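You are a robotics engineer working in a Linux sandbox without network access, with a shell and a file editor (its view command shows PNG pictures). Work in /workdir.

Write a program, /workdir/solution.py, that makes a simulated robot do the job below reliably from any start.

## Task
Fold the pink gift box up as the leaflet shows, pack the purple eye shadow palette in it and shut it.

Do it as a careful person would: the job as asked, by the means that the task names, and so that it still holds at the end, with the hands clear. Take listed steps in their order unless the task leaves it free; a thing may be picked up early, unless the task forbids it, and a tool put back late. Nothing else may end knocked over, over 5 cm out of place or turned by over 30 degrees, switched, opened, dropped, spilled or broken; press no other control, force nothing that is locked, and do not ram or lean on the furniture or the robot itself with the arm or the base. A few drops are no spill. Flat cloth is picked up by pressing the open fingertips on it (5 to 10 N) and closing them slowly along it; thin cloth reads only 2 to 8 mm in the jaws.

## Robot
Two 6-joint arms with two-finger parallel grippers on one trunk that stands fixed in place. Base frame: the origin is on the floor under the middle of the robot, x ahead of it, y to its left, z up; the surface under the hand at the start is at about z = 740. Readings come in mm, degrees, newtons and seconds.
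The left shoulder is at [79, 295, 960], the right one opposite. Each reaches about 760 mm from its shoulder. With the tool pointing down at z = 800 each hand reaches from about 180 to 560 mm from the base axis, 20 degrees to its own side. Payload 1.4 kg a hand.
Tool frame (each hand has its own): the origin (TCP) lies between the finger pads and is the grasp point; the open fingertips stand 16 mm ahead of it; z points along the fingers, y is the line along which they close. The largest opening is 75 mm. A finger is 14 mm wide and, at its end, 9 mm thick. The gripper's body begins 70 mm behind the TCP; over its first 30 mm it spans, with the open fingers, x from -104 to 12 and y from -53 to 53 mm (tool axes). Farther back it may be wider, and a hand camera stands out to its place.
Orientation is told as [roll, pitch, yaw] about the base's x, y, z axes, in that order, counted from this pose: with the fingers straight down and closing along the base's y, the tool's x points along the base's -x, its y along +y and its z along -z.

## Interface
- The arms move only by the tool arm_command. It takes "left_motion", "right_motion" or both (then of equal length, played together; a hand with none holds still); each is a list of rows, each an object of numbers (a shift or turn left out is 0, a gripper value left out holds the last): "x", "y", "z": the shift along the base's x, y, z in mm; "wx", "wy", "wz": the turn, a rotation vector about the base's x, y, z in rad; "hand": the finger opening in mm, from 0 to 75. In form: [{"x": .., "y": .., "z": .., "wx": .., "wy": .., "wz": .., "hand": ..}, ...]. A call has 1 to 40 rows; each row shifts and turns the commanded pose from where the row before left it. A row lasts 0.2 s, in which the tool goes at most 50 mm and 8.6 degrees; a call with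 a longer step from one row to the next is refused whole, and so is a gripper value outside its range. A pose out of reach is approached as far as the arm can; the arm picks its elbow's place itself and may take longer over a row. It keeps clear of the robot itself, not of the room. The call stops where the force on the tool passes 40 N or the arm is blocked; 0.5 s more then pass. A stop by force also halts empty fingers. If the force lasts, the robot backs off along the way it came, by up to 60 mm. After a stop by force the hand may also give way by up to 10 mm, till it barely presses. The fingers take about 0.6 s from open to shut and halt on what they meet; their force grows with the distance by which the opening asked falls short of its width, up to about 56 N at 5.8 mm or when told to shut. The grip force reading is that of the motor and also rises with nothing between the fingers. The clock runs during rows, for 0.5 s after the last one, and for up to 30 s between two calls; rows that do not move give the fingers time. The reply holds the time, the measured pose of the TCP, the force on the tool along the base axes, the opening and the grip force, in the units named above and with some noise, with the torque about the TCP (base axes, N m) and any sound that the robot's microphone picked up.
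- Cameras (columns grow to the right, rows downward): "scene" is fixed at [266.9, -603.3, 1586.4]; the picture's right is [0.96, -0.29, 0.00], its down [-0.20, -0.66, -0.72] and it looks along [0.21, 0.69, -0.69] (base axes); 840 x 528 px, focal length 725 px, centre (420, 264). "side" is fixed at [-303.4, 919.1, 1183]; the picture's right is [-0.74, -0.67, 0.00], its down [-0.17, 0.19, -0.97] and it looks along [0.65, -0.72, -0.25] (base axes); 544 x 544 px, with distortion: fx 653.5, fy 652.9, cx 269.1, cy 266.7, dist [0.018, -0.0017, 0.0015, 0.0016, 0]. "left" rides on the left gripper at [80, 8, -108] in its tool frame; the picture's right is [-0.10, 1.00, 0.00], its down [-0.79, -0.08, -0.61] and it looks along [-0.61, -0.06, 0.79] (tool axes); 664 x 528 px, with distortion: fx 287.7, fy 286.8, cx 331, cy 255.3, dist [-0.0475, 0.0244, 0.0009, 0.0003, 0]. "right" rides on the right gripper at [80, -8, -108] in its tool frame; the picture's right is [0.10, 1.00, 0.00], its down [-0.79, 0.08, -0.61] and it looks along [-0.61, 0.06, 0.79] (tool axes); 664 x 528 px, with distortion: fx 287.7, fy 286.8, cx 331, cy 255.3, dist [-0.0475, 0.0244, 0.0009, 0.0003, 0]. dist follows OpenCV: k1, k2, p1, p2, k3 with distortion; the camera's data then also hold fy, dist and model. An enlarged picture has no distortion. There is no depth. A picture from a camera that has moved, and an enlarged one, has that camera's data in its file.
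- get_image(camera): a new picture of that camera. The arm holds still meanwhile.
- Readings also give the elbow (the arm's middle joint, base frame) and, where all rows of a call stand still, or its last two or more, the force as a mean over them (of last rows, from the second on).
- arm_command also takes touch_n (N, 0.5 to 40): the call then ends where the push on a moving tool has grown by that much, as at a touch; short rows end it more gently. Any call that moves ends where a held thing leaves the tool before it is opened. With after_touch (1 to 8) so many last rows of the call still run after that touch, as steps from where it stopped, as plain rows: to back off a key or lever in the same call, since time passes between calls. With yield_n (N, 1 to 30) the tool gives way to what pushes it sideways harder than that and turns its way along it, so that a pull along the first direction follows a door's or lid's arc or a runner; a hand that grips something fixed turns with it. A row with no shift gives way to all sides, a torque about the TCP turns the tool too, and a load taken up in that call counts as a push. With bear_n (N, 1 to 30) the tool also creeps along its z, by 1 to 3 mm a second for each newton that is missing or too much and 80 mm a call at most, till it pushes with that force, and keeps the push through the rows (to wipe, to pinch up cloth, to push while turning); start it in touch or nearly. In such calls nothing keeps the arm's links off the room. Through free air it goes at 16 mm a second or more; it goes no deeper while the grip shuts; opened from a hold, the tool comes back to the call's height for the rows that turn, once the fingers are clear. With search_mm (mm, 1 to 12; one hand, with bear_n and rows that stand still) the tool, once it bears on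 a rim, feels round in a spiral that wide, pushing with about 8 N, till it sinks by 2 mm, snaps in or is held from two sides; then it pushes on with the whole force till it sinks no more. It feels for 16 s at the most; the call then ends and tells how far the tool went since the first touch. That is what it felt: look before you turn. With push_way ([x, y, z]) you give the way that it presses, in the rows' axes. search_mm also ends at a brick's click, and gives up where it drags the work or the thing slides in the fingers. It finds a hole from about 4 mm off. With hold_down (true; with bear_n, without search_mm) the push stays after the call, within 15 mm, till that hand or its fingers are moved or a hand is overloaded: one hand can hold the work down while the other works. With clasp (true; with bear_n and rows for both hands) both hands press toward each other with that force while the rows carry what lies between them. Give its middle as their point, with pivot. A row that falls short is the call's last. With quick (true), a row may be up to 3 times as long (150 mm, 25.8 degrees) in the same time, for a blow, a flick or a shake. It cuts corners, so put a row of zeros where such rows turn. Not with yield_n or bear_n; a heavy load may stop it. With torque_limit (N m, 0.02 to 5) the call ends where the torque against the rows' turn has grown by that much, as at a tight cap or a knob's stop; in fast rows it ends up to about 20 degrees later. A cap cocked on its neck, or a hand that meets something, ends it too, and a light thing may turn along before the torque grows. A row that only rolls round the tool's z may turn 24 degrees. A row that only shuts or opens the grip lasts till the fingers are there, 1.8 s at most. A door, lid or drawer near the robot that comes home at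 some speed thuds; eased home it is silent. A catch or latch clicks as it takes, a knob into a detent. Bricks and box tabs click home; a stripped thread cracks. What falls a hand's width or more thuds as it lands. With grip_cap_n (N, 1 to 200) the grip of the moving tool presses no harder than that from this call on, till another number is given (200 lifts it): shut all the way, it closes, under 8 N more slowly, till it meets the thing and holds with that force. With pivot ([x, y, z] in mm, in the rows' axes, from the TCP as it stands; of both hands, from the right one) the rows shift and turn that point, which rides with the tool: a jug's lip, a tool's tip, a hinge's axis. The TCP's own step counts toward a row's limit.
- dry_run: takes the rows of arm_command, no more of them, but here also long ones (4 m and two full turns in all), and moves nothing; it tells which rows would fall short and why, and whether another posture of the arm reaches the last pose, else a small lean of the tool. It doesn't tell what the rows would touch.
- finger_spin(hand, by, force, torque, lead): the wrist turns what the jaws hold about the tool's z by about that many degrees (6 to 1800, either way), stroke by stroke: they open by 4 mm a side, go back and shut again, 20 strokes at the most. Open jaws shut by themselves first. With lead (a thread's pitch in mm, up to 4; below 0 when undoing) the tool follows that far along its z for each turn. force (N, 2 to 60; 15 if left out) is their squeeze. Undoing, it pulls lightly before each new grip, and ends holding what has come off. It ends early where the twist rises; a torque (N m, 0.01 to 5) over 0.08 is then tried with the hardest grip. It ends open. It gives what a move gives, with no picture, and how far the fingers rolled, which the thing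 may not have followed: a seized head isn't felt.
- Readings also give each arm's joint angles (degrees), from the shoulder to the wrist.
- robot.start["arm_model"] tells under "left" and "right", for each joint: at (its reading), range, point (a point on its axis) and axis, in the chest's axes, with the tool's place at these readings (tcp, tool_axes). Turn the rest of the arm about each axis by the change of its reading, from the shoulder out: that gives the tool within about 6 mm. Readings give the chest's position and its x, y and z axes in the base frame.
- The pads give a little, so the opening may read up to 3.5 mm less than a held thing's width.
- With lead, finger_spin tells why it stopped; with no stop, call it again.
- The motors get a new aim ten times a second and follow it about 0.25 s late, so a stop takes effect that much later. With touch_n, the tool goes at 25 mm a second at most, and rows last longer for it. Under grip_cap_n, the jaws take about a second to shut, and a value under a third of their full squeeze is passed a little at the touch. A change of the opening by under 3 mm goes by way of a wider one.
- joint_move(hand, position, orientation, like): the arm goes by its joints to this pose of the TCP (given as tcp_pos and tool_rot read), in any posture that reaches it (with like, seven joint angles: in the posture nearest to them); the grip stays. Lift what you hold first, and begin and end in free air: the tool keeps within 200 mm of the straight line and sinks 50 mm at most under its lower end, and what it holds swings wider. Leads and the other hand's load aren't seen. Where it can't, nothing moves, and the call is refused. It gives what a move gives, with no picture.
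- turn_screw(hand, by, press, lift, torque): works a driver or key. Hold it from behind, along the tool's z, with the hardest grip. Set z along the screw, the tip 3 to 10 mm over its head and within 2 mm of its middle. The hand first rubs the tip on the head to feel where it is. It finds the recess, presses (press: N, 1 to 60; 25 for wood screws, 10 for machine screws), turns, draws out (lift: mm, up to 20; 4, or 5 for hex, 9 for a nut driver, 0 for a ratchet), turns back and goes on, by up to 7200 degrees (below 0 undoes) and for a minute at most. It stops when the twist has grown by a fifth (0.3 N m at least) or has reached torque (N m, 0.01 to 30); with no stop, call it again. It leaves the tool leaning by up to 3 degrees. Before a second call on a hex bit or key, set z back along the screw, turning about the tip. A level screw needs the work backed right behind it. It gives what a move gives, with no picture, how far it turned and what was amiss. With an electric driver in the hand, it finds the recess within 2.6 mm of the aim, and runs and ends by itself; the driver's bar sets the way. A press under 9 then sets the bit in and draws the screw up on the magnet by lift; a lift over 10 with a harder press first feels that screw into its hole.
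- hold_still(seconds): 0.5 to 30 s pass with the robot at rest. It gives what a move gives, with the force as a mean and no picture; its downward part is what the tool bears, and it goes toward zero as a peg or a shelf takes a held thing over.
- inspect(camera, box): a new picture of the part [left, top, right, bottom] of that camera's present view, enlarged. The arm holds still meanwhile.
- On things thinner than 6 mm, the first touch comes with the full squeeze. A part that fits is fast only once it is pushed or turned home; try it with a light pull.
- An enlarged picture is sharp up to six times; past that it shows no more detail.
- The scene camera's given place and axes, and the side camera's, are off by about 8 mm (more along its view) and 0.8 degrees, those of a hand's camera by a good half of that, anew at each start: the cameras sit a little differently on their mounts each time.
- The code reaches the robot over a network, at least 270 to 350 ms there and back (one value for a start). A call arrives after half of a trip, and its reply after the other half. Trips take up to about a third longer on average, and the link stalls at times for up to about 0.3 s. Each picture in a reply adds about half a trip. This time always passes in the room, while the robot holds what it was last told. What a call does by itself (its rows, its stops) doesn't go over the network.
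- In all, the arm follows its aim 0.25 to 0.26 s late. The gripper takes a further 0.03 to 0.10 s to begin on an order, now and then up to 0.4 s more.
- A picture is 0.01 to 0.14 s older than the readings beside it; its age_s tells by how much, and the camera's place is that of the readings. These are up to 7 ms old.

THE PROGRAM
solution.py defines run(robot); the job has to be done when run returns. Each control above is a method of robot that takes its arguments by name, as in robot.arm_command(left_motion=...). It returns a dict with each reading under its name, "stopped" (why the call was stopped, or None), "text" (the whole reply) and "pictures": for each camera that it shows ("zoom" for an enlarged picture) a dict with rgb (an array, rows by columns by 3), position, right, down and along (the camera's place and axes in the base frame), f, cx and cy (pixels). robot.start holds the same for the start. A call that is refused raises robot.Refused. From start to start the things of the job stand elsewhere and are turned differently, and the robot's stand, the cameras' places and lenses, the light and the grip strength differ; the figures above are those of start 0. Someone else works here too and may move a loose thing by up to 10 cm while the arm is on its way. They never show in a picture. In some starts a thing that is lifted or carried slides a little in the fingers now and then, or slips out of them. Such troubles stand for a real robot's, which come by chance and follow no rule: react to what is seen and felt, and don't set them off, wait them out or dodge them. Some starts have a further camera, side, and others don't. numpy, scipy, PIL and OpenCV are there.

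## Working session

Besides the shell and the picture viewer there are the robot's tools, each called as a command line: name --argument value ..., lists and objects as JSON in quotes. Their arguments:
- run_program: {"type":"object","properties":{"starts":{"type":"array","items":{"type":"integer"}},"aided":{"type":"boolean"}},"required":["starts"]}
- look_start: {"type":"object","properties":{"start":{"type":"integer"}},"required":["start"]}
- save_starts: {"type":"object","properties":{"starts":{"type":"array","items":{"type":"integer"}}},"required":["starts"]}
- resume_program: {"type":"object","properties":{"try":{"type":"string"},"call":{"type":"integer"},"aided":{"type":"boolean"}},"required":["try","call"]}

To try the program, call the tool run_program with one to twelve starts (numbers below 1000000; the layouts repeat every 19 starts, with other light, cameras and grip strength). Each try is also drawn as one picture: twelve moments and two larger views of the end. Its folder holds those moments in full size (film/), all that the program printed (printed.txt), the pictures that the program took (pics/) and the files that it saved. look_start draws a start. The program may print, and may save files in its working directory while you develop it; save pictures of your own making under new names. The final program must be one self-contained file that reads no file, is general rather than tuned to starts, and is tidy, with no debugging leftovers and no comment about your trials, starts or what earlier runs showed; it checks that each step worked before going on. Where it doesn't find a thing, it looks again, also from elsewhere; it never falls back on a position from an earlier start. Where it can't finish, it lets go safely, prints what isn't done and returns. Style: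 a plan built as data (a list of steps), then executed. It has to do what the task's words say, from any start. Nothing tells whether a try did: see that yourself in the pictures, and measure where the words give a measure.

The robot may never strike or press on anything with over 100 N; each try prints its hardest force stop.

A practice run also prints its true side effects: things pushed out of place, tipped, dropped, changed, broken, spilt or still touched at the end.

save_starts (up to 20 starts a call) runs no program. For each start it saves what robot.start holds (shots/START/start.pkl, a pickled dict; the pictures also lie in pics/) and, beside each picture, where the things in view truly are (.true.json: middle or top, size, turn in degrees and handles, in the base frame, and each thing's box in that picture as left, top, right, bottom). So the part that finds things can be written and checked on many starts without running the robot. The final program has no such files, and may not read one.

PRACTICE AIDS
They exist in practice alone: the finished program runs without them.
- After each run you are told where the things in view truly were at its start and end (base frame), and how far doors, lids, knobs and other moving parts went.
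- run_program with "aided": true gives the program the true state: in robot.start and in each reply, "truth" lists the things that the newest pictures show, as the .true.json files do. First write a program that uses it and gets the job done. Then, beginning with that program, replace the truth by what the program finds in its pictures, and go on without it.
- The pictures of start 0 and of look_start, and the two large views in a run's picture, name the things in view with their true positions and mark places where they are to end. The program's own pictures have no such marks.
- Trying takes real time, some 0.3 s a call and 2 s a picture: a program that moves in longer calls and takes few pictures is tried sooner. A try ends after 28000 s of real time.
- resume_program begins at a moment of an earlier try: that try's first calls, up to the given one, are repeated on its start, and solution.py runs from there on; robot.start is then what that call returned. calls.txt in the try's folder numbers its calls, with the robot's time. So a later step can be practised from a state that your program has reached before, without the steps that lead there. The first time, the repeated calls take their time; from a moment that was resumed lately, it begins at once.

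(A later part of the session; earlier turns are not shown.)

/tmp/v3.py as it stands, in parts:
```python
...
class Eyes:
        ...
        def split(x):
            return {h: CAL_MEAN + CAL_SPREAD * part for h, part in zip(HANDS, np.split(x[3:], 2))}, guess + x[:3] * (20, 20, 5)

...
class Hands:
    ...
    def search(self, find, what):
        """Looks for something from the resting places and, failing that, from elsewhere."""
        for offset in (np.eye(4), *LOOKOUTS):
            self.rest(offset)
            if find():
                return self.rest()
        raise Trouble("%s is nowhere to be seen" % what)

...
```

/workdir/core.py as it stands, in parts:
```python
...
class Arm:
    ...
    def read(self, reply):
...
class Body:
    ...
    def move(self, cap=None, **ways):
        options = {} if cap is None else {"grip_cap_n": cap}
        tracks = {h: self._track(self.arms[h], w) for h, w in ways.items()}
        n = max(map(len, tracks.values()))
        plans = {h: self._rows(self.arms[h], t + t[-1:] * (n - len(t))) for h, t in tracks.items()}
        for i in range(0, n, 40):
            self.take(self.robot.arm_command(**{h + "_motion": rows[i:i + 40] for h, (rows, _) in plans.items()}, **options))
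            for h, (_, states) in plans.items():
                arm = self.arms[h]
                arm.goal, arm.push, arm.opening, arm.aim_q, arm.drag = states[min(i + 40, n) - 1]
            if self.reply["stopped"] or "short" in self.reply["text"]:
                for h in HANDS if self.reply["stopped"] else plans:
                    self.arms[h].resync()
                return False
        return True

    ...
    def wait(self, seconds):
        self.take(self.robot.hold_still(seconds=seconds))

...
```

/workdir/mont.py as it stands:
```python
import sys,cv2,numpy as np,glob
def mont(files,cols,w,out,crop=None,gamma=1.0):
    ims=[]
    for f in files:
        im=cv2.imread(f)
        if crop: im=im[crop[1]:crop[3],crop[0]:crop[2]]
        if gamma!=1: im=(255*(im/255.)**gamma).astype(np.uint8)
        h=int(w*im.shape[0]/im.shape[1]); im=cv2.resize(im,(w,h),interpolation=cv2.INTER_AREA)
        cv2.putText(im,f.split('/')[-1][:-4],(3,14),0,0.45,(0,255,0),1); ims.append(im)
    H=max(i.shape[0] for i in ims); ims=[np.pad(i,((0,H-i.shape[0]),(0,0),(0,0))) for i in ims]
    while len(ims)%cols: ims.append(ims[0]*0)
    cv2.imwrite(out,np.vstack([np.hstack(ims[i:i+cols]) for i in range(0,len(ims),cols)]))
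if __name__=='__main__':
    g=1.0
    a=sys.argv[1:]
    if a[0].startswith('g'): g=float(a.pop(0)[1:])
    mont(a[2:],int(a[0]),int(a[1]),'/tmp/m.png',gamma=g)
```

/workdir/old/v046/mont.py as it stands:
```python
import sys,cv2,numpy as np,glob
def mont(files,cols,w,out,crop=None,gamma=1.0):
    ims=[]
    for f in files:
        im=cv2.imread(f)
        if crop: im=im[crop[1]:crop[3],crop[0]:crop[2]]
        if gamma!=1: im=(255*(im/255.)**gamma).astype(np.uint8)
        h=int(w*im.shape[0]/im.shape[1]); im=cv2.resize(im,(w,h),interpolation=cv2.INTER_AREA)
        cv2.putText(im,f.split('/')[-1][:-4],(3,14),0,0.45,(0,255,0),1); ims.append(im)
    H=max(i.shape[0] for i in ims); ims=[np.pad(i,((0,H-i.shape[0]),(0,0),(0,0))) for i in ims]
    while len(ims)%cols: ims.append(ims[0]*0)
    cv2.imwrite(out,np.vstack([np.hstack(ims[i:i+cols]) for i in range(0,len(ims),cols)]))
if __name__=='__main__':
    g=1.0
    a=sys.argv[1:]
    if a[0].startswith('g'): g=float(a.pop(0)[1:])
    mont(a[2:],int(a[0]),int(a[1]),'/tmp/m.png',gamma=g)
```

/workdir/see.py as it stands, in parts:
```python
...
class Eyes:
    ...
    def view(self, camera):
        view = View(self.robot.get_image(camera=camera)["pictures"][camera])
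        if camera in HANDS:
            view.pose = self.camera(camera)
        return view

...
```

View /workdir/runs/061_start231/film.png

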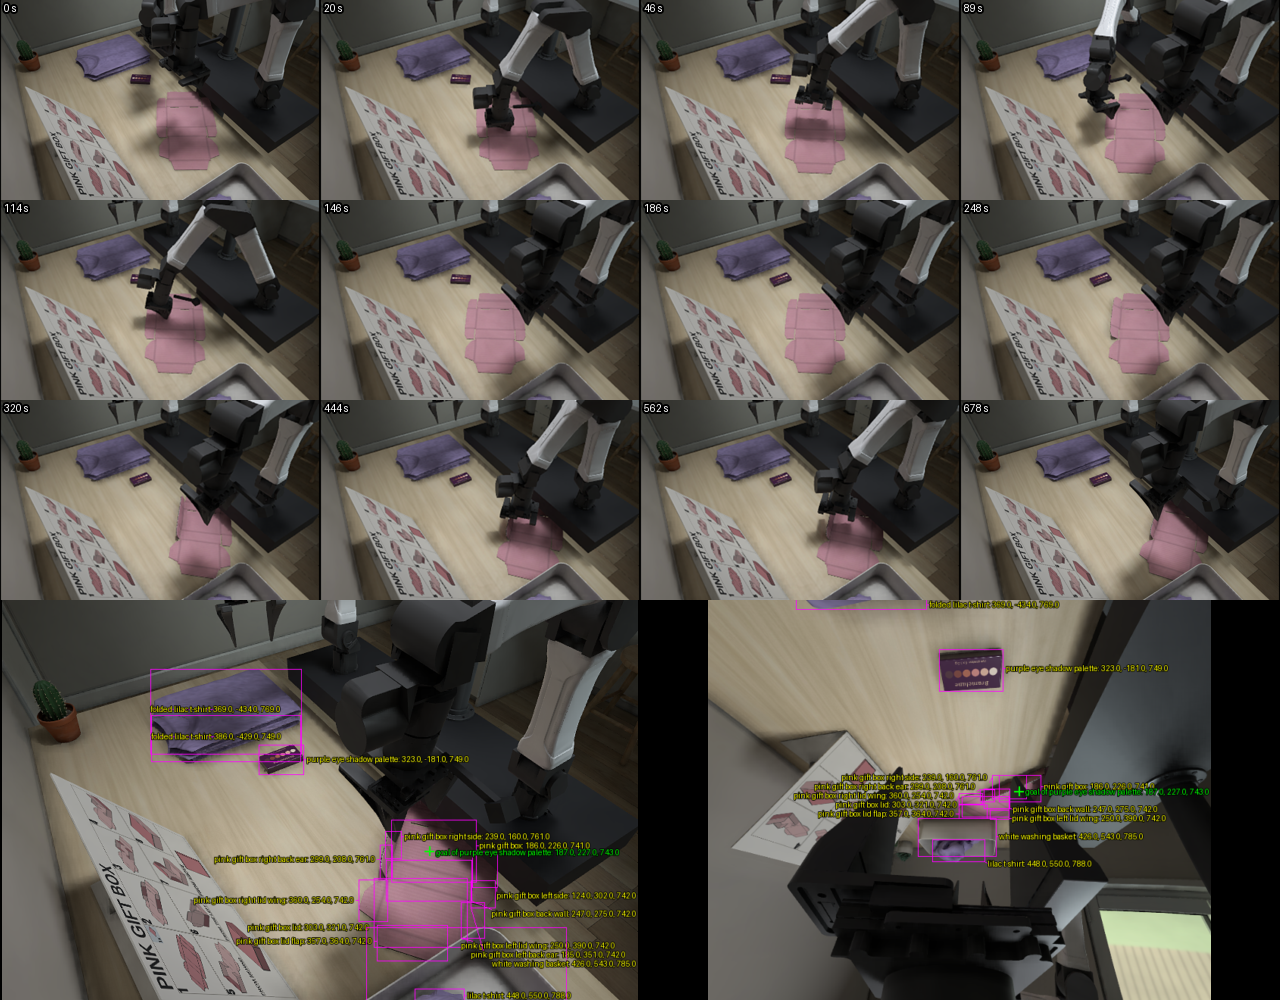

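```bash
cd /workdir && P=runs/061_start231/pics; python mont.py 4 400 $P/114_zoom.png $P/115_zoom.png $P/127_zoom.png $P/128_zoom.png $P/140_zoom.png $P/141_zoom.png $P/153_zoom.png $P/154_zoom.png $P/164_zoom.png $P/166_zoom.png $P/175_zoom.png $P/176_zoom.png; ls runs/061_start231/film; cat $P/153_zoom.json | head -30
```

```text
00_0s.png
01_20s.png
02_46s.png
03_89s.png
04_114s.png
05_146s.png
06_186s.png
07_248s.png
08_320s.png
09_444s.png
10_562s.png
11_678s.png
{"position": [333.7, 428.5, 1093.9], "right": [0.9979, 0.0648, 0.0033], "down": [0.0412, -0.672, 0.7394], "along": [0.0502, -0.7377, -0.6732], "f": 498.6, "cx": 349.9, "cy": 410.8, "age_s": 0.029}
```

View /tmp/m.png

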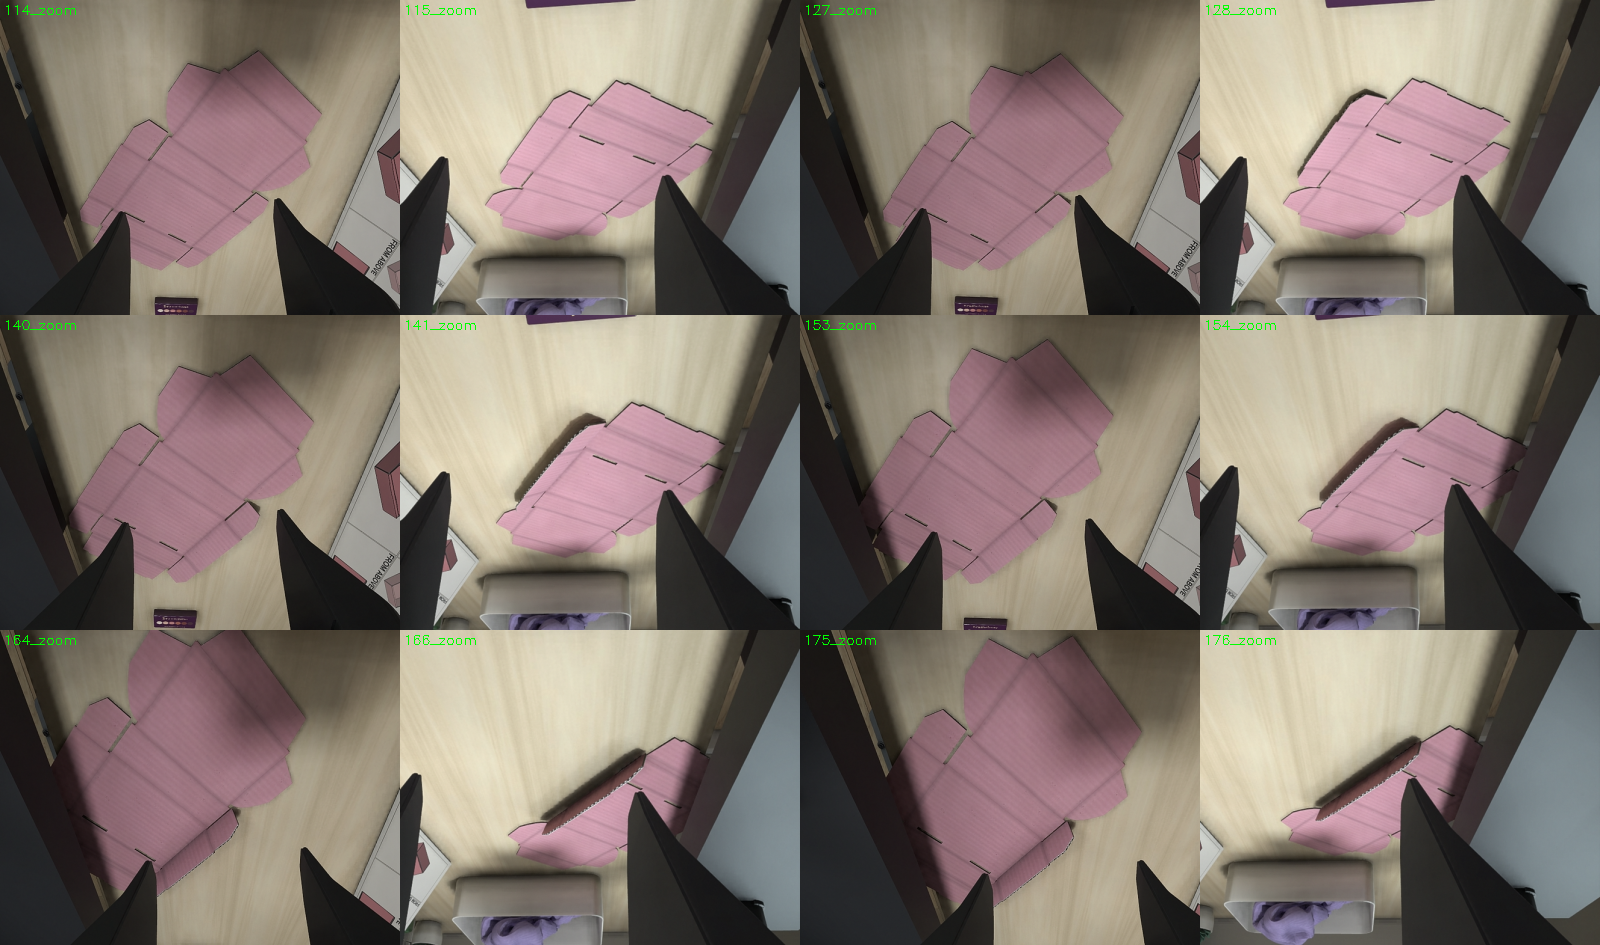

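View /workdir/runs/061_start215/film.png

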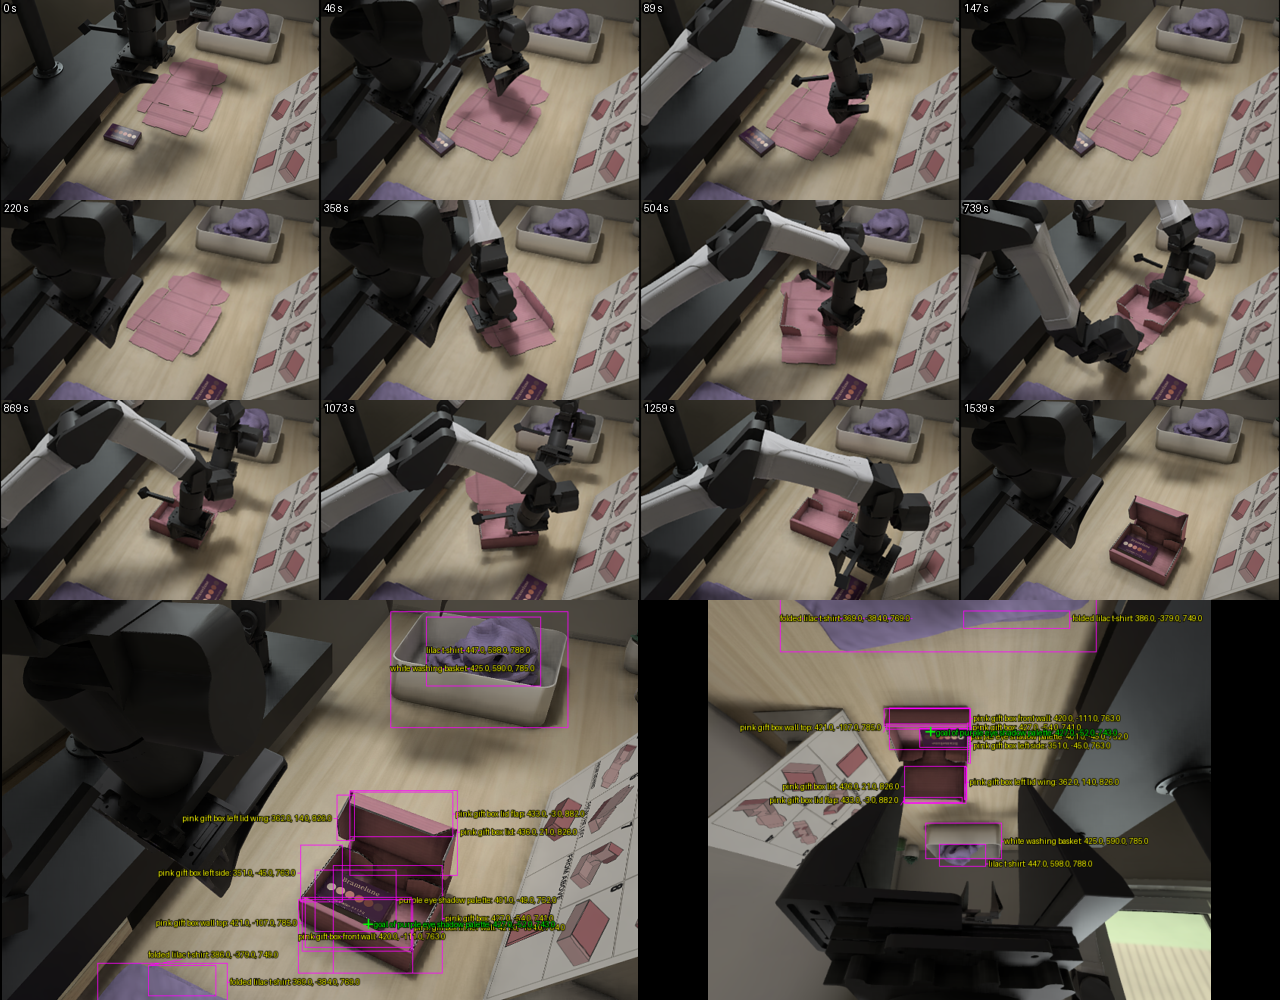

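```bash
cd /workdir && P=runs/061_start215/pics; ls $P/*.png | sed 's/.*\///; s/.png//' | tail -36 | tr '\n' ' '; python mont.py 4 400 $(ls $P/*zoom.png | tail -16); awk '$1>440{printf "%s:%s:%s ", $1,$2,$4}' runs/061_start215/calls.txt | sed 's/arm_command/a/g; s/get_image/G/g; s/inspect/I/g; s/dry_run/d/g; s/hold_still/h/g'
```

```text
378_zoom 389_zoom 390_zoom 406_zoom 407_zoom 416_zoom 417_zoom 431_zoom 432_zoom 442_zoom 443_zoom 455_zoom 456_zoom 467_zoom 468_zoom 478_zoom 479_zoom 494_zoom 495_zoom 504_zoom 505_zoom 506_zoom 507_zoom 508_right 513_right 527_zoom 528_zoom 529_right 550_zoom 551_zoom 578_zoom 579_zoom 603_zoom 604_zoom 627_zoom 628_zoom 441:1221.6:a 442:1222.8:a 443:1226.8:a 444:1231.9:a 445:1240.8:h 446:1243.2:a 447:1245.4:a 448:1249.5:a 449:1249.8:I 450:1250.4:I 451:1252.7:I 452:1253.3:I 453:1254.5:G 454:1255.2:d 455:1255.5:d 456:1259.1:a 457:1259.5:G 458:1261.0:a 459:1262.0:a 460:1263.0:a 461:1264.0:a 462:1268.0:a 463:1272.3:a 464:1273.3:a 465:1274.4:a 466:1275.5:a 467:1277.7:a 468:1279.5:a 469:1281.1:a 470:1286.6:a 471:1286.9:I 472:1287.4:I 473:1289.2:G 474:1294.7:a 475:1300.2:a 476:1302.6:a 477:1310.9:a 478:1312.9:a 479:1315.3:a 480:1316.4:a 481:1317.4:a 482:1318.4:a 483:1322.6:a 484:1325.0:a 485:1328.1:a 486:1329.5:a 487:1332.0:a 488:1334.8:h 489:1336.8:a 490:1338.4:a 491:1343.6:a 492:1347.7:a 493:1348.0:I 494:1348.5:I 495:1356.9:a 496:1357.9:a 497:1358.9:a 498:1359.9:a 499:1364.4:a 500:1366.8:a 501:1372.0:a 502:1374.1:a 503:1376.5:a 504:1377.5:a 505:1378.8:a 506:1379.8:a 507:1383.9:a 508:1385.3:a 509:1386.7:a 510:1388.2:a 511:1390.6:a 512:1393.8:a 513:1395.2:a 514:1397.7:a 515:1400.5:h 516:1402.6:a 517:1404.3:a 518:1409.6:a 519:1413.7:a 520:1414.0:I 521:1414.5:I 522:1424.7:a 523:1425.7:a 524:1426.7:a 525:1427.8:a 526:1432.2:a 527:1434.7:a 528:1440.0:a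 529:1442.2:a 530:1444.6:a 531:1445.6:a 532:1446.6:a 533:1447.7:a 534:1451.8:a 535:1454.2:a 536:1457.3:a 537:1458.7:a 538:1461.1:a 539:1463.9:h 540:1465.9:a 541:1467.5:a 542:1472.4:a 543:1476.5:a 544:1476.8:I 545:1477.3:I 546:1485.3:a 547:1486.4:a 548:1487.4:a 549:1488.4:a 550:1492.9:a 551:1495.3:a 552:1500.7:a 553:1502.7:a 554:1505.2:a 555:1506.2:a 556:1507.2:a 557:1508.3:a 558:1512.3:a 559:1514.8:a 560:1517.8:a 561:1519.3:a 562:1521.7:a 563:1524.5:h 564:1526.5:a 565:1528.3:a 566:1533.2:a 567:1537.7:a 568:1538.0:I 569:1538.5:I 
```

View /tmp/m.png

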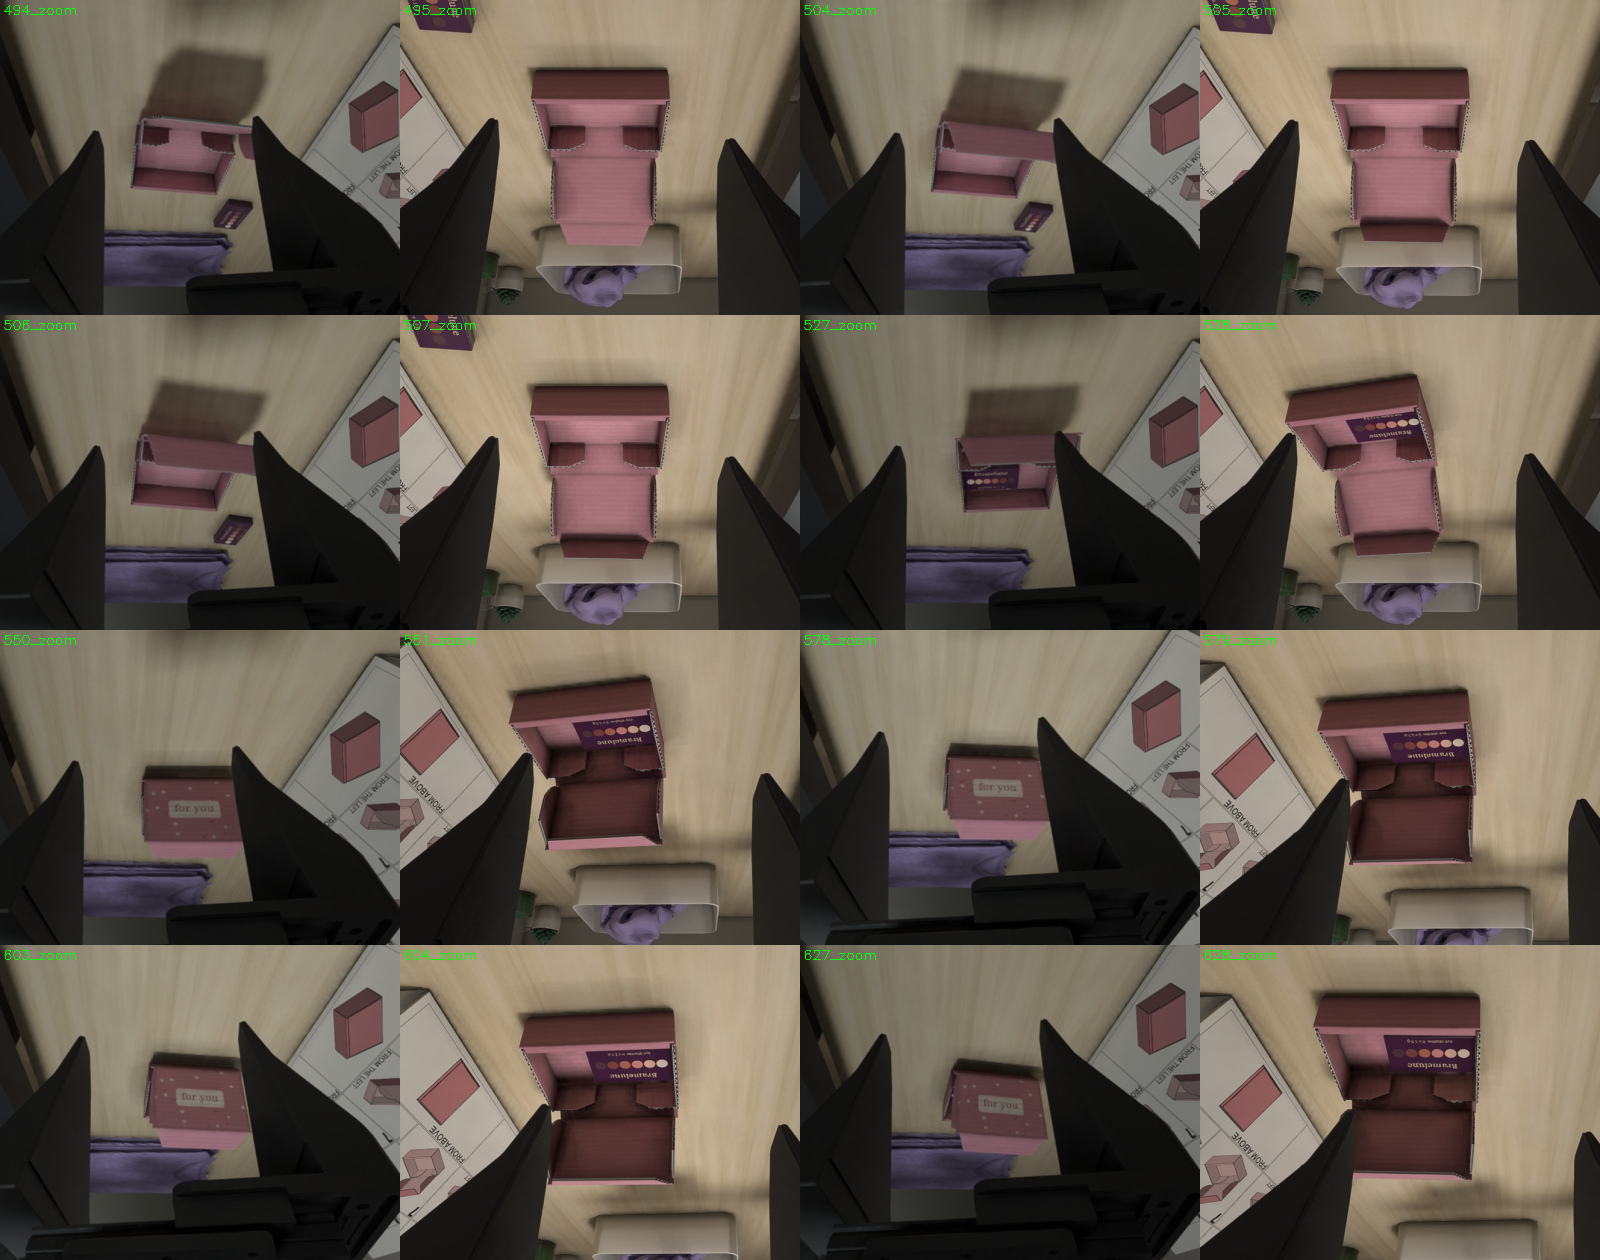

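```bash
cd /workdir && P=runs/061_start219/pics; ls $P/*.png | sed 's/.*\///; s/.png//' | tail -64 | tr '\n' ' '; echo; awk '$1>330{printf "%s:%s:%s ", $1,$2,$4}' runs/061_start219/calls.txt | sed 's/arm_command/a/g; s/get_image/G/g; s/inspect/I/g; s/dry_run/d/g; s/hold_still/h/g' | cut -c1-2600; python mont.py 6 300 $(ls $P/*zoom.png | tail -48 | head -30)
```

```text
272_zoom 273_zoom 284_zoom 285_zoom 296_zoom 297_zoom 307_zoom 308_zoom 319_zoom 320_zoom 330_zoom 331_zoom 345_zoom 346_zoom 356_zoom 357_zoom 368_zoom 369_zoom 392_zoom 393_zoom 415_zoom 416_zoom 428_zoom 429_zoom 445_zoom 446_zoom 469_zoom 470_zoom 484_zoom 485_zoom 498_zoom 499_zoom 510_zoom 511_zoom 524_zoom 525_zoom 548_zoom 549_zoom 563_zoom 564_zoom 577_zoom 578_zoom 588_zoom 589_zoom 602_zoom 603_zoom 615_zoom 616_zoom 628_zoom 629_zoom 641_zoom 642_zoom 665_zoom 666_zoom 679_zoom 680_zoom 705_zoom 706_zoom 731_zoom 732_zoom 743_zoom 744_zoom 766_zoom 767_zoom 
331:926.5:a 332:928.2:a 333:930.0:a 334:931.7:a 335:933.4:a 336:935.1:a 337:936.8:a 338:938.8:a 339:940.9:a 340:945.4:a 341:949.5:a 342:950.0:I 343:950.6:I 344:958.3:a 345:963.2:a 346:966.1:a 347:970.2:a 348:975.2:a 349:976.3:a 350:978.6:a 351:980.9:a 352:982.8:a 353:984.5:a 354:986.7:a 355:988.5:a 356:990.8:a 357:992.7:a 358:994.9:a 359:996.8:a 360:1003.5:a 361:1005.6:a 362:1010.1:a 363:1014.5:a 364:1014.9:I 365:1015.5:I 366:1020.1:a 367:1022.3:a 368:1022.7:d 369:1026.4:a 370:1029.9:a 371:1035.0:a 372:1037.1:a 373:1038.4:a 374:1042.0:a 375:1044.1:a 376:1044.4:I 377:1045.0:I 378:1050.4:a 379:1051.5:a 380:1052.6:a 381:1053.7:a 382:1058.6:a 383:1061.5:a 384:1065.7:a 385:1069.3:a 386:1071.0:a 387:1072.8:a 388:1074.7:a 389:1076.3:a 390:1080.9:a 391:1085.2:a 392:1085.6:I 393:1086.2:I 394:1092.8:a 395:1093.9:a 396:1098.4:a 397:1101.3:a 398:1105.5:a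 399:1110.2:a 400:1112.9:a 401:1114.3:a 402:1116.6:a 403:1118.6:a 404:1120.8:a 405:1123.0:a 406:1124.7:a 407:1126.9:a 408:1128.8:a 409:1130.5:a 410:1132.2:a 411:1135.0:a 412:1137.1:a 413:1141.7:a 414:1146.4:a 415:1146.8:I 416:1147.4:I 417:1150.4:a 418:1155.1:a 419:1156.2:a 420:1161.1:a 421:1164.0:a 422:1168.3:a 423:1170.7:a 424:1172.5:a 425:1174.2:a 426:1176.1:a 427:1177.8:a 428:1182.4:a 429:1186.7:a 430:1187.1:I 431:1187.7:I 432:1194.8:a 433:1199.4:a 434:1202.3:a 435:1206.4:a 436:1209.2:a 437:1210.8:a 438:1212.5:a 439:1214.4:a 440:1216.2:a 441:1220.7:a 442:1225.0:a 443:1225.4:I 444:1226.0:I 445:1230.5:a 446:1230.9:d 447:1234.2:a 448:1237.6:a 449:1242.7:a 450:1243.8:a 451:1245.9:a 452:1247.2:a 453:1250.7:a 454:1252.8:a 455:1253.2:I 456:1253.9:I 457:1259.3:a 458:1264.3:a 459:1267.2:a 460:1271.3:a 461:1273.9:a 462:1275.6:a 463:1277.3:a 464:1279.2:a 465:1281.0:a 466:1285.5:a 467:1289.8:a 468:1290.2:I 469:1290.9:I 470:1297.6:a 471:1302.1:a 472:1305.0:a 473:1309.2:a 474:1314.0:a 475:1315.0:a 476:1317.3:a 477:1319.6:a 478:1321.9:a 479:1323.8:a 480:1326.0:a 481:1328.2:a 482:1329.9:a 483:1332.2:a 484:1333.9:a 485:1336.1:a 486:1337.8:a 487:1344.5:a 488:1346.6:a 489:1351.1:a 490:1355.0:a 491:1355.4:I 492:1356.1:I 493:1359.2:a 494:1363.5:a 495:1364.6:a 496:1369.6:a 497:1372.5:a 498:1376.7:a 499:1379.2:a 500:1380.9:a 501:1382.6:a 502:1384.5:a 503:1386.2:a 504:1390.8:a 505:1395.1:a 506:1395.5:I 507:1396.2:I 508:1402.9:a 509:1407.8:a 510:1410.7:a 511:1414.8:a 512:1417.8:a 513:1419.5:a 514:1421.1:a 515:1423.0:a 516:1424.7:a 517:1429.3:a 518:1433.6:a 519:1434.0:I 520:1434.7:I 521:1440.2:a 522:1440.7:d 523:1444.0:a 524:1448.1:a 525:1453.3:a 526:1455.4:a 527:1456.7:a 528:1460.2:a 529:1462.3:a 530:1462.7:I 531:1463.4:I 532:1469.1:a 533
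```

View /tmp/m.png

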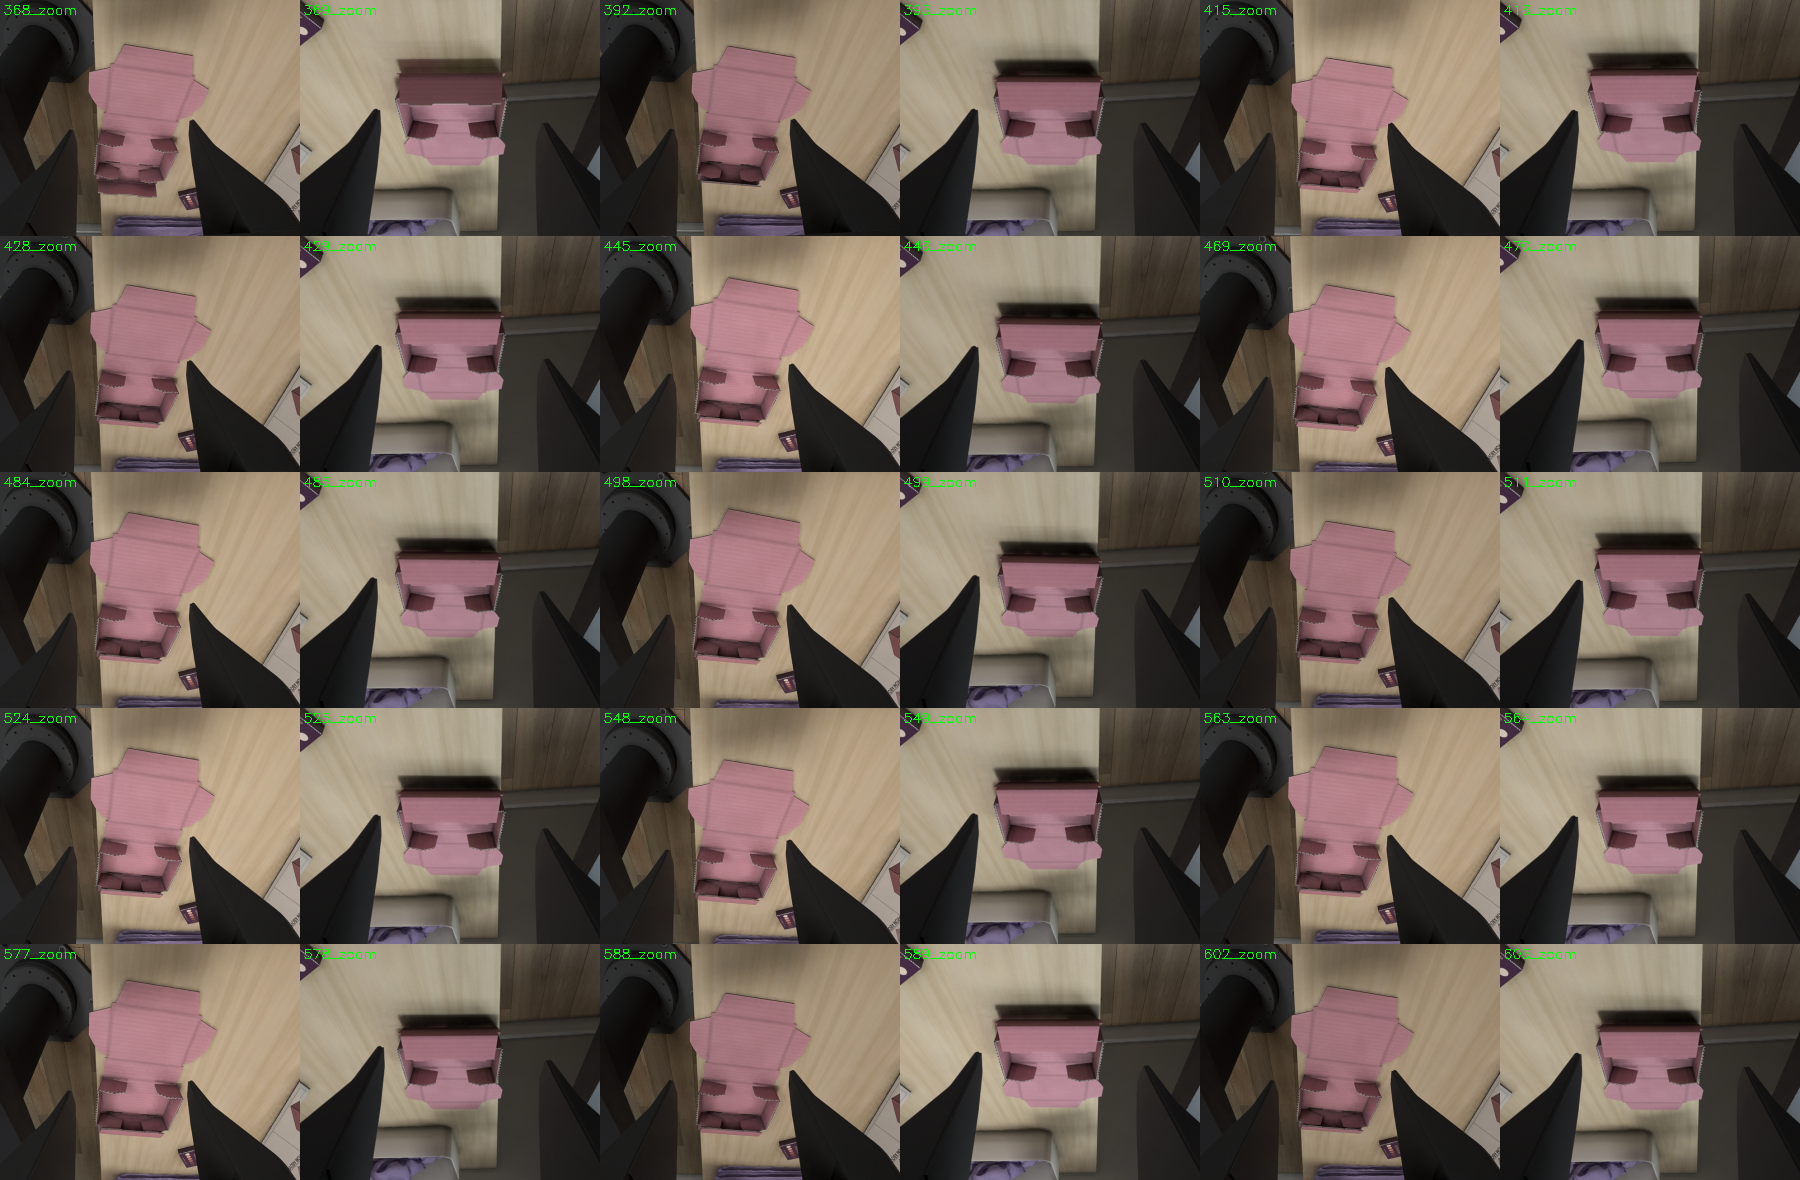

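```bash
cd /workdir && cat > /tmp/rs.py <<'E'
import glob,re
for f in sorted(glob.glob('/workdir/runs/05[4-8]*/say.txt')+glob.glob('/workdir/runs/060*/say.txt')+glob.glob('/workdir/runs/050*/say.txt')):
    L=open(f).read().split('\n')
    try: i=next(k for k,l in enumerate(L) if 'step roll' in l)
    except StopIteration: continue
    fit=[l for l in L[:i] if 'FIT' in l][-1]
    bent=[l for l in L[:i] if ' bent 1' in l or ' bent 9' in l][-1]
    n=sum('step roll' in l for l in L)
    out=[]
    for l in L[i+1:]:
        if 'step' in l: break
        m=re.search(r'(curl|harder|clinch) \[(.*?)\].*F \[(.*?)\] w (\S+).*inner=(\S+).*top=(\S+) front=(\S+)',l)
        if m: out.append((m[1][0],m[2].split(),m[4],float(m[5].strip('?')),float(m[6].strip('?')),float(m[7].strip('?'))))
    s=' '.join('%s(%s,%s)f%.0f/t%.0f/i%.0f'%(a,p[0].strip('.'),p[2].strip('.'),fr,t,i_) for a,p,w,i_,t,fr in [o for o in out if o[1] and o[0]!='c' or True][:4])
    last=out[-1] if out else None
    print(f[14:26],n,'nip',re.search(r'top=(\S+)',bent)[1],'|',s,'| end',last and '%.0f/%.0f/%.0f'%(last[5],last[4],last[3]))
E
python /tmp/rs.py
```

```text
050_start58/ 2 nip 92.7 | c(-10,42)f82/t58/i16 c(-18,41)f91/t66/i26 c(-3,1)f89/t97/i52 c(-5,2)f88/t80/i82 | end 89/79/100
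050_start60/ 2 nip 89.0 | c(-10,42)f85/t52/i20 c(-15,41)f91/t61/i34 c(-7,2)f91/t97/i55 c(-9,3)f88/t73/i93 | end 90/77/102
050_start62/ 2 nip 96.6 | c(-8,41)f82/t55/i21 c(-16,40)f92/t61/i32 c(-8,7)f89/t95/i60 c(-9,4)f88/t80/i82 | end 89/81/98
050_start64/ 2 nip 88.7 | c(-9,42)f83/t57/i16 c(-17,42)f90/t65/i26 c(-5,2)f89/t97/i53 c(-8,4)f90/t71/i106 | end 89/80/98
050_start65/ 14 nip 70.4 | c(-7,40)f84/t44/i39 c(-15,42)f92/t42/i56 c(-7,3)f90/t76/i73 c(-7,3)f89/t67/i98 | end 90/67/107
050_start67/ 2 nip 98.1 | c(-9,42)f86/t56/i17 c(-15,41)f91/t66/i29 c(-7,4)f89/t98/i54 c(-8,4)f89/t85/i78 | end 89/78/100
050_start68/ 2 nip 94.1 | c(-9,44)f85/t56/i11 c(-12,36)f88/t79/i24 c(-4,1)f89/t96/i52 c(-5,3)f88/t80/i82 | end 89/81/98
050_start70/ 2 nip 95.4 | c(-10,43)f86/t56/i10 c(-16,43)f92/t67/i19 c(-15,39)f90/t84/i23 h(-15,38)f90/t84/i26 | end 89/81/98
050_start71/ 8 nip 90.1 | c(-10,43)f87/t51/i16 c(-14,40)f91/t64/i30 c(-6,2)f91/t97/i55 c(-6,3)f90/t71/i106 | end 90/70/106
050_start72/ 2 nip 99.3 | c(-9,42)f86/t60/i11 c(-16,40)f91/t73/i22 c(-6,3)f89/t98/i53 c(-8,4)f88/t81/i81 | end 89/84/95
050_start74/ 2 nip 91.1 | c(-10,42)f85/t51/i17 c(-8,22)f88/t97/i38 c(0,2)f89/t98/i55 c(-6,5)f89/t86/i76 | end 90/77/101
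050_start75/ 2 nip 92.3 | c(-10,42)f86/t54/i17 c(-16,37)f91/t72/i30 c(-7,2)f91/t96/i54 c(-8,3)f88/t79/i83 | end 89/79/100
054_start103 2 nip 95.4 | c(-13,41)f91/t52/i15 c(-16,41)f91/t62/i32 c(-10,2)f89/t97/i52 c(-11,2)f89/t71/i105 | end 90/78/101
054_start108 2 nip 94.7 | c(-10,42)f89/t51/i14 c(-15,41)f91/t64/i27 c(-5,4)f88/t97/i50 c(-7,3)f90/t71/i106 | end 90/75/104
054_start114 14 nip 94.2 | c(-10,43)f84/t55/i17 c(-17,41)f91/t66/i29 c(-3,3)f89/t98/i55 c(-7,5)f88/t80/i82 | end 89/81/98
054_start116 2 nip 93.3 | c(-9,41)f87/t54/i15 c(-14,36)f91/t72/i32 c(-1,1)f89/t98/i55 c(-7,4)f88/t82/i78 | end 89/81/98
054_start117 2 nip 92.6 | c(-8,42)f85/t57/i13 c(-14,40)f91/t68/i24 c(-3,1)f91/t97/i53 c(-5,2)f88/t81/i80 | end 90/77/102
054_start118 2 nip 100.8 | c(-9,41)f87/t59/i9 c(-14,42)f92/t69/i19 c(-13,34)f89/t89/i27 h(-7,4)f90/t97/i50 | end 89/80/99
054_start119 2 nip 98.0 | c(-9,42)f86/t59/i10 c(-14,40)f91/t73/i19 c(-5,2)f88/t98/i54 c(-9,4)f88/t81/i80 | end 89/81/98
054_start120 4 nip 98.6 | c(-8,42)f80/t55/i20 c(-14,37)f88/t63/i40 c(-7,7)f88/t98/i54 c(-5,7)f89/t87/i76 | end 89/71/104
055_start121 2 nip 96.1 | c(-10,39)f88/t56/i15 c(-16,36)f91/t64/i38 c(-7,1)f90/t96/i52 c(-9,4)f89/t71/i104 | end 90/78/101
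055_start123 6 nip 96.5 | c(-9,42)f84/t53/i18 c(-14,35)f90/t72/i35 c(-4,1)f91/t96/i52 c(-6,3)f90/t71/i106 | end 90/71/106
055_start124 2 nip 102.8 | c(-11,41)f86/t60/i12 c(-15,41)f92/t66/i23 c(-16,41)f92/t75/i24 h(-17,40)f92/t75/i28 | end 90/77/101
055_start125 2 nip 90.9 | c(-9,43)f83/t55/i19 c(-15,39)f91/t64/i34 c(-7,3)f90/t96/i52 c(-9,4)f88/t85/i79 | end 90/77/102
055_start126 2 nip 96.6 | c(-9,43)f81/t58/i15 c(-17,39)f88/t71/i28 c(-1,1)f89/t97/i55 c(-6,3)f89/t84/i79 | end 89/81/98
055_start128 4 nip 97.8 | c(-9,42)f85/t57/i13 c(-14,40)f91/t69/i23 c(-6,2)f88/t98/i54 c(-10,4)f88/t79/i83 | end 90/71/106
055_start129 2 nip 96.5 | c(-8,42)f84/t53/i18 c(-15,39)f91/t62/i32 c(1,8)f89/t98/i54 c(-4,9)f88/t82/i79 | end 89/80/99
055_start131 2 nip 101.0 | c(-9,42)f86/t59/i10 c(-15,35)f90/t83/i20 c(-6,2)f88/t98/i55 c(-8,4)f89/t85/i78 | end 90/77/102
057_start152 2 nip 100.0 | c(-9,40)f88/t57/i11 c(-15,39)f91/t72/i22 c(-6,2)f88/t98/i54 c(-10,5)f89/t84/i80 | end 89/82/97
057_start154 2 nip 100.5 | c(-9,41)f82/t62/i15 c(-18,40)f91/t69/i24 c(-6,2)f89/t97/i52 c(-8,5)f89/t85/i78 | end 89/82/97
057_start155 2 nip 93.0 | c(-8,42)f84/t54/i18 c(-14,40)f91/t63/i31 c(1,2)f89/t98/i54 c(-4,4)f88/t85/i78 | end 89/82/97
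057_start156 4 nip 93.0 | c(-10,42)f86/t53/i17 c(-16,38)f91/t68/i32 c(-8,1)f88/t97/i55 c(-10,4)f89/t71/i104 | end 90/70/106
057_start161 2 nip 99.5 | c(-8,42)f87/t54/i16 c(-6,22)f88/t98/i38 c(-8,6)f88/t85/i65 c(-9,5)f88/t88/i75 | end 89/82/97
057_start165 2 nip 93.9 | c(-12,39)f90/t55/i16 c(-16,38)f91/t67/i33 c(-11,2)f89/t97/i53 c(-12,4)f89/t71/i106 | end 89/80/99
057_start168 18 nip 92.6 | c(-9,41)f85/t54/i19 c(-15,39)f91/t64/i34 c(-5,2)f88/t41/i107 c(-7,2)f89/t53/i110 | end 90/62/112
057_start170 2 nip 93.4 | c(-8,42)f86/t58/i12 c(-14,40)f91/t73/i20 c(1,2)f89/t98/i55 c(-3,3)f89/t84/i80 | end 90/77/102
058_start171 2 nip 90.9 | c(-10,41)f86/t53/i19 c(-12,32)f89/t75/i39 c(1,2)f91/t94/i55 c(-6,5)f88/t84/i80 | end 90/77/102
058_start172 2 nip 90.3 | c(-9,43)f84/t52/i18 c(-9,24)f87/t91/i43 c(-2,2)f90/t96/i53 c(-6,5)f89/t84/i80 | end 89/80/99
058_start173 2 nip 90.8 | c(-11,43)f88/t52/i12 c(-17,43)f92/t64/i24 c(0,1)f90/t97/i52 c(-4,5)f88/t79/i82 | end 89/79/100
058_start174 2 nip 92.4 | c(-10,43)f84/t52/i19 c(-16,40)f91/t63/i32 c(-2,2)f90/t97/i52 c(-7,5)f88/t84/i80 | end 90/75/104
058_start175 2 nip 96.9 | c(-10,41)f86/t56/i13 c(-14,38)f91/t71/i26 c(-4,1)f89/t97/i52 c(-6,5)f90/t71/i106 | end 89/79/100
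058_start176 4 nip 90.3 | c(-10,43)f89/t50/i18 c(-14,38)f91/t67/i33 c(-3,2)f88/t89/i64 c(-6,2)f88/t79/i84 | end 89/71/104
058_start178 4 nip 93.1 | c(-9,42)f85/t52/i17 c(-16,39)f91/t66/i29 c(3,1)f91/t96/i53 c(-5,2)f88/t74/i92 | end 90/71/106
058_start179 2 nip 98.0 | c(-10,40)f88/t54/i13 c(-14,39)f91/t69/i26 c(-8,2)f89/t97/i52 c(-8,4)f89/t83/i81 | end 89/79/100
058_start180 2 nip 91.8 | c(-9,42)f86/t52/i18 c(-14,39)f91/t64/i33 c(0,2)f91/t97/i52 c(-7,5)f89/t83/i82 | end 89/81/98
058_start181 2 nip 91.6 | c(-8,44)f82/t53/i20 c(-16,39)f91/t66/i32 c(1,2)f90/t97/i52 c(-2,5)f88/t80/i82 | end 89/82/97
058_start182 2 nip 97.8 | c(-10,42)f85/t56/i14 c(-16,39)f91/t69/i27 c(-3,1)f90/t97/i52 c(-6,3)f88/t79/i86 | end 89/82/97
060_start211 10 nip 92.7 | c(-9,43)f84/t54/i17 c(-16,39)f90/t70/i29 c(-5,4)f88/t97/i48 c(-6,5)f88/t74/i90 | end 90/71/106
060_start213 4 nip 90.2 | c(-10,42)f84/t52/i20 c(-15,36)f91/t67/i38 c(-1,1)f91/t96/i54 c(-8,6)f88/t83/i81 | end 90/70/108
060_start214 2 nip 94.6 | c(-10,42)f85/t57/i16 c(-15,40)f91/t65/i29 c(-3,1)f89/t97/i52 c(-7,4)f88/t85/i79 | end 90/75/104
```

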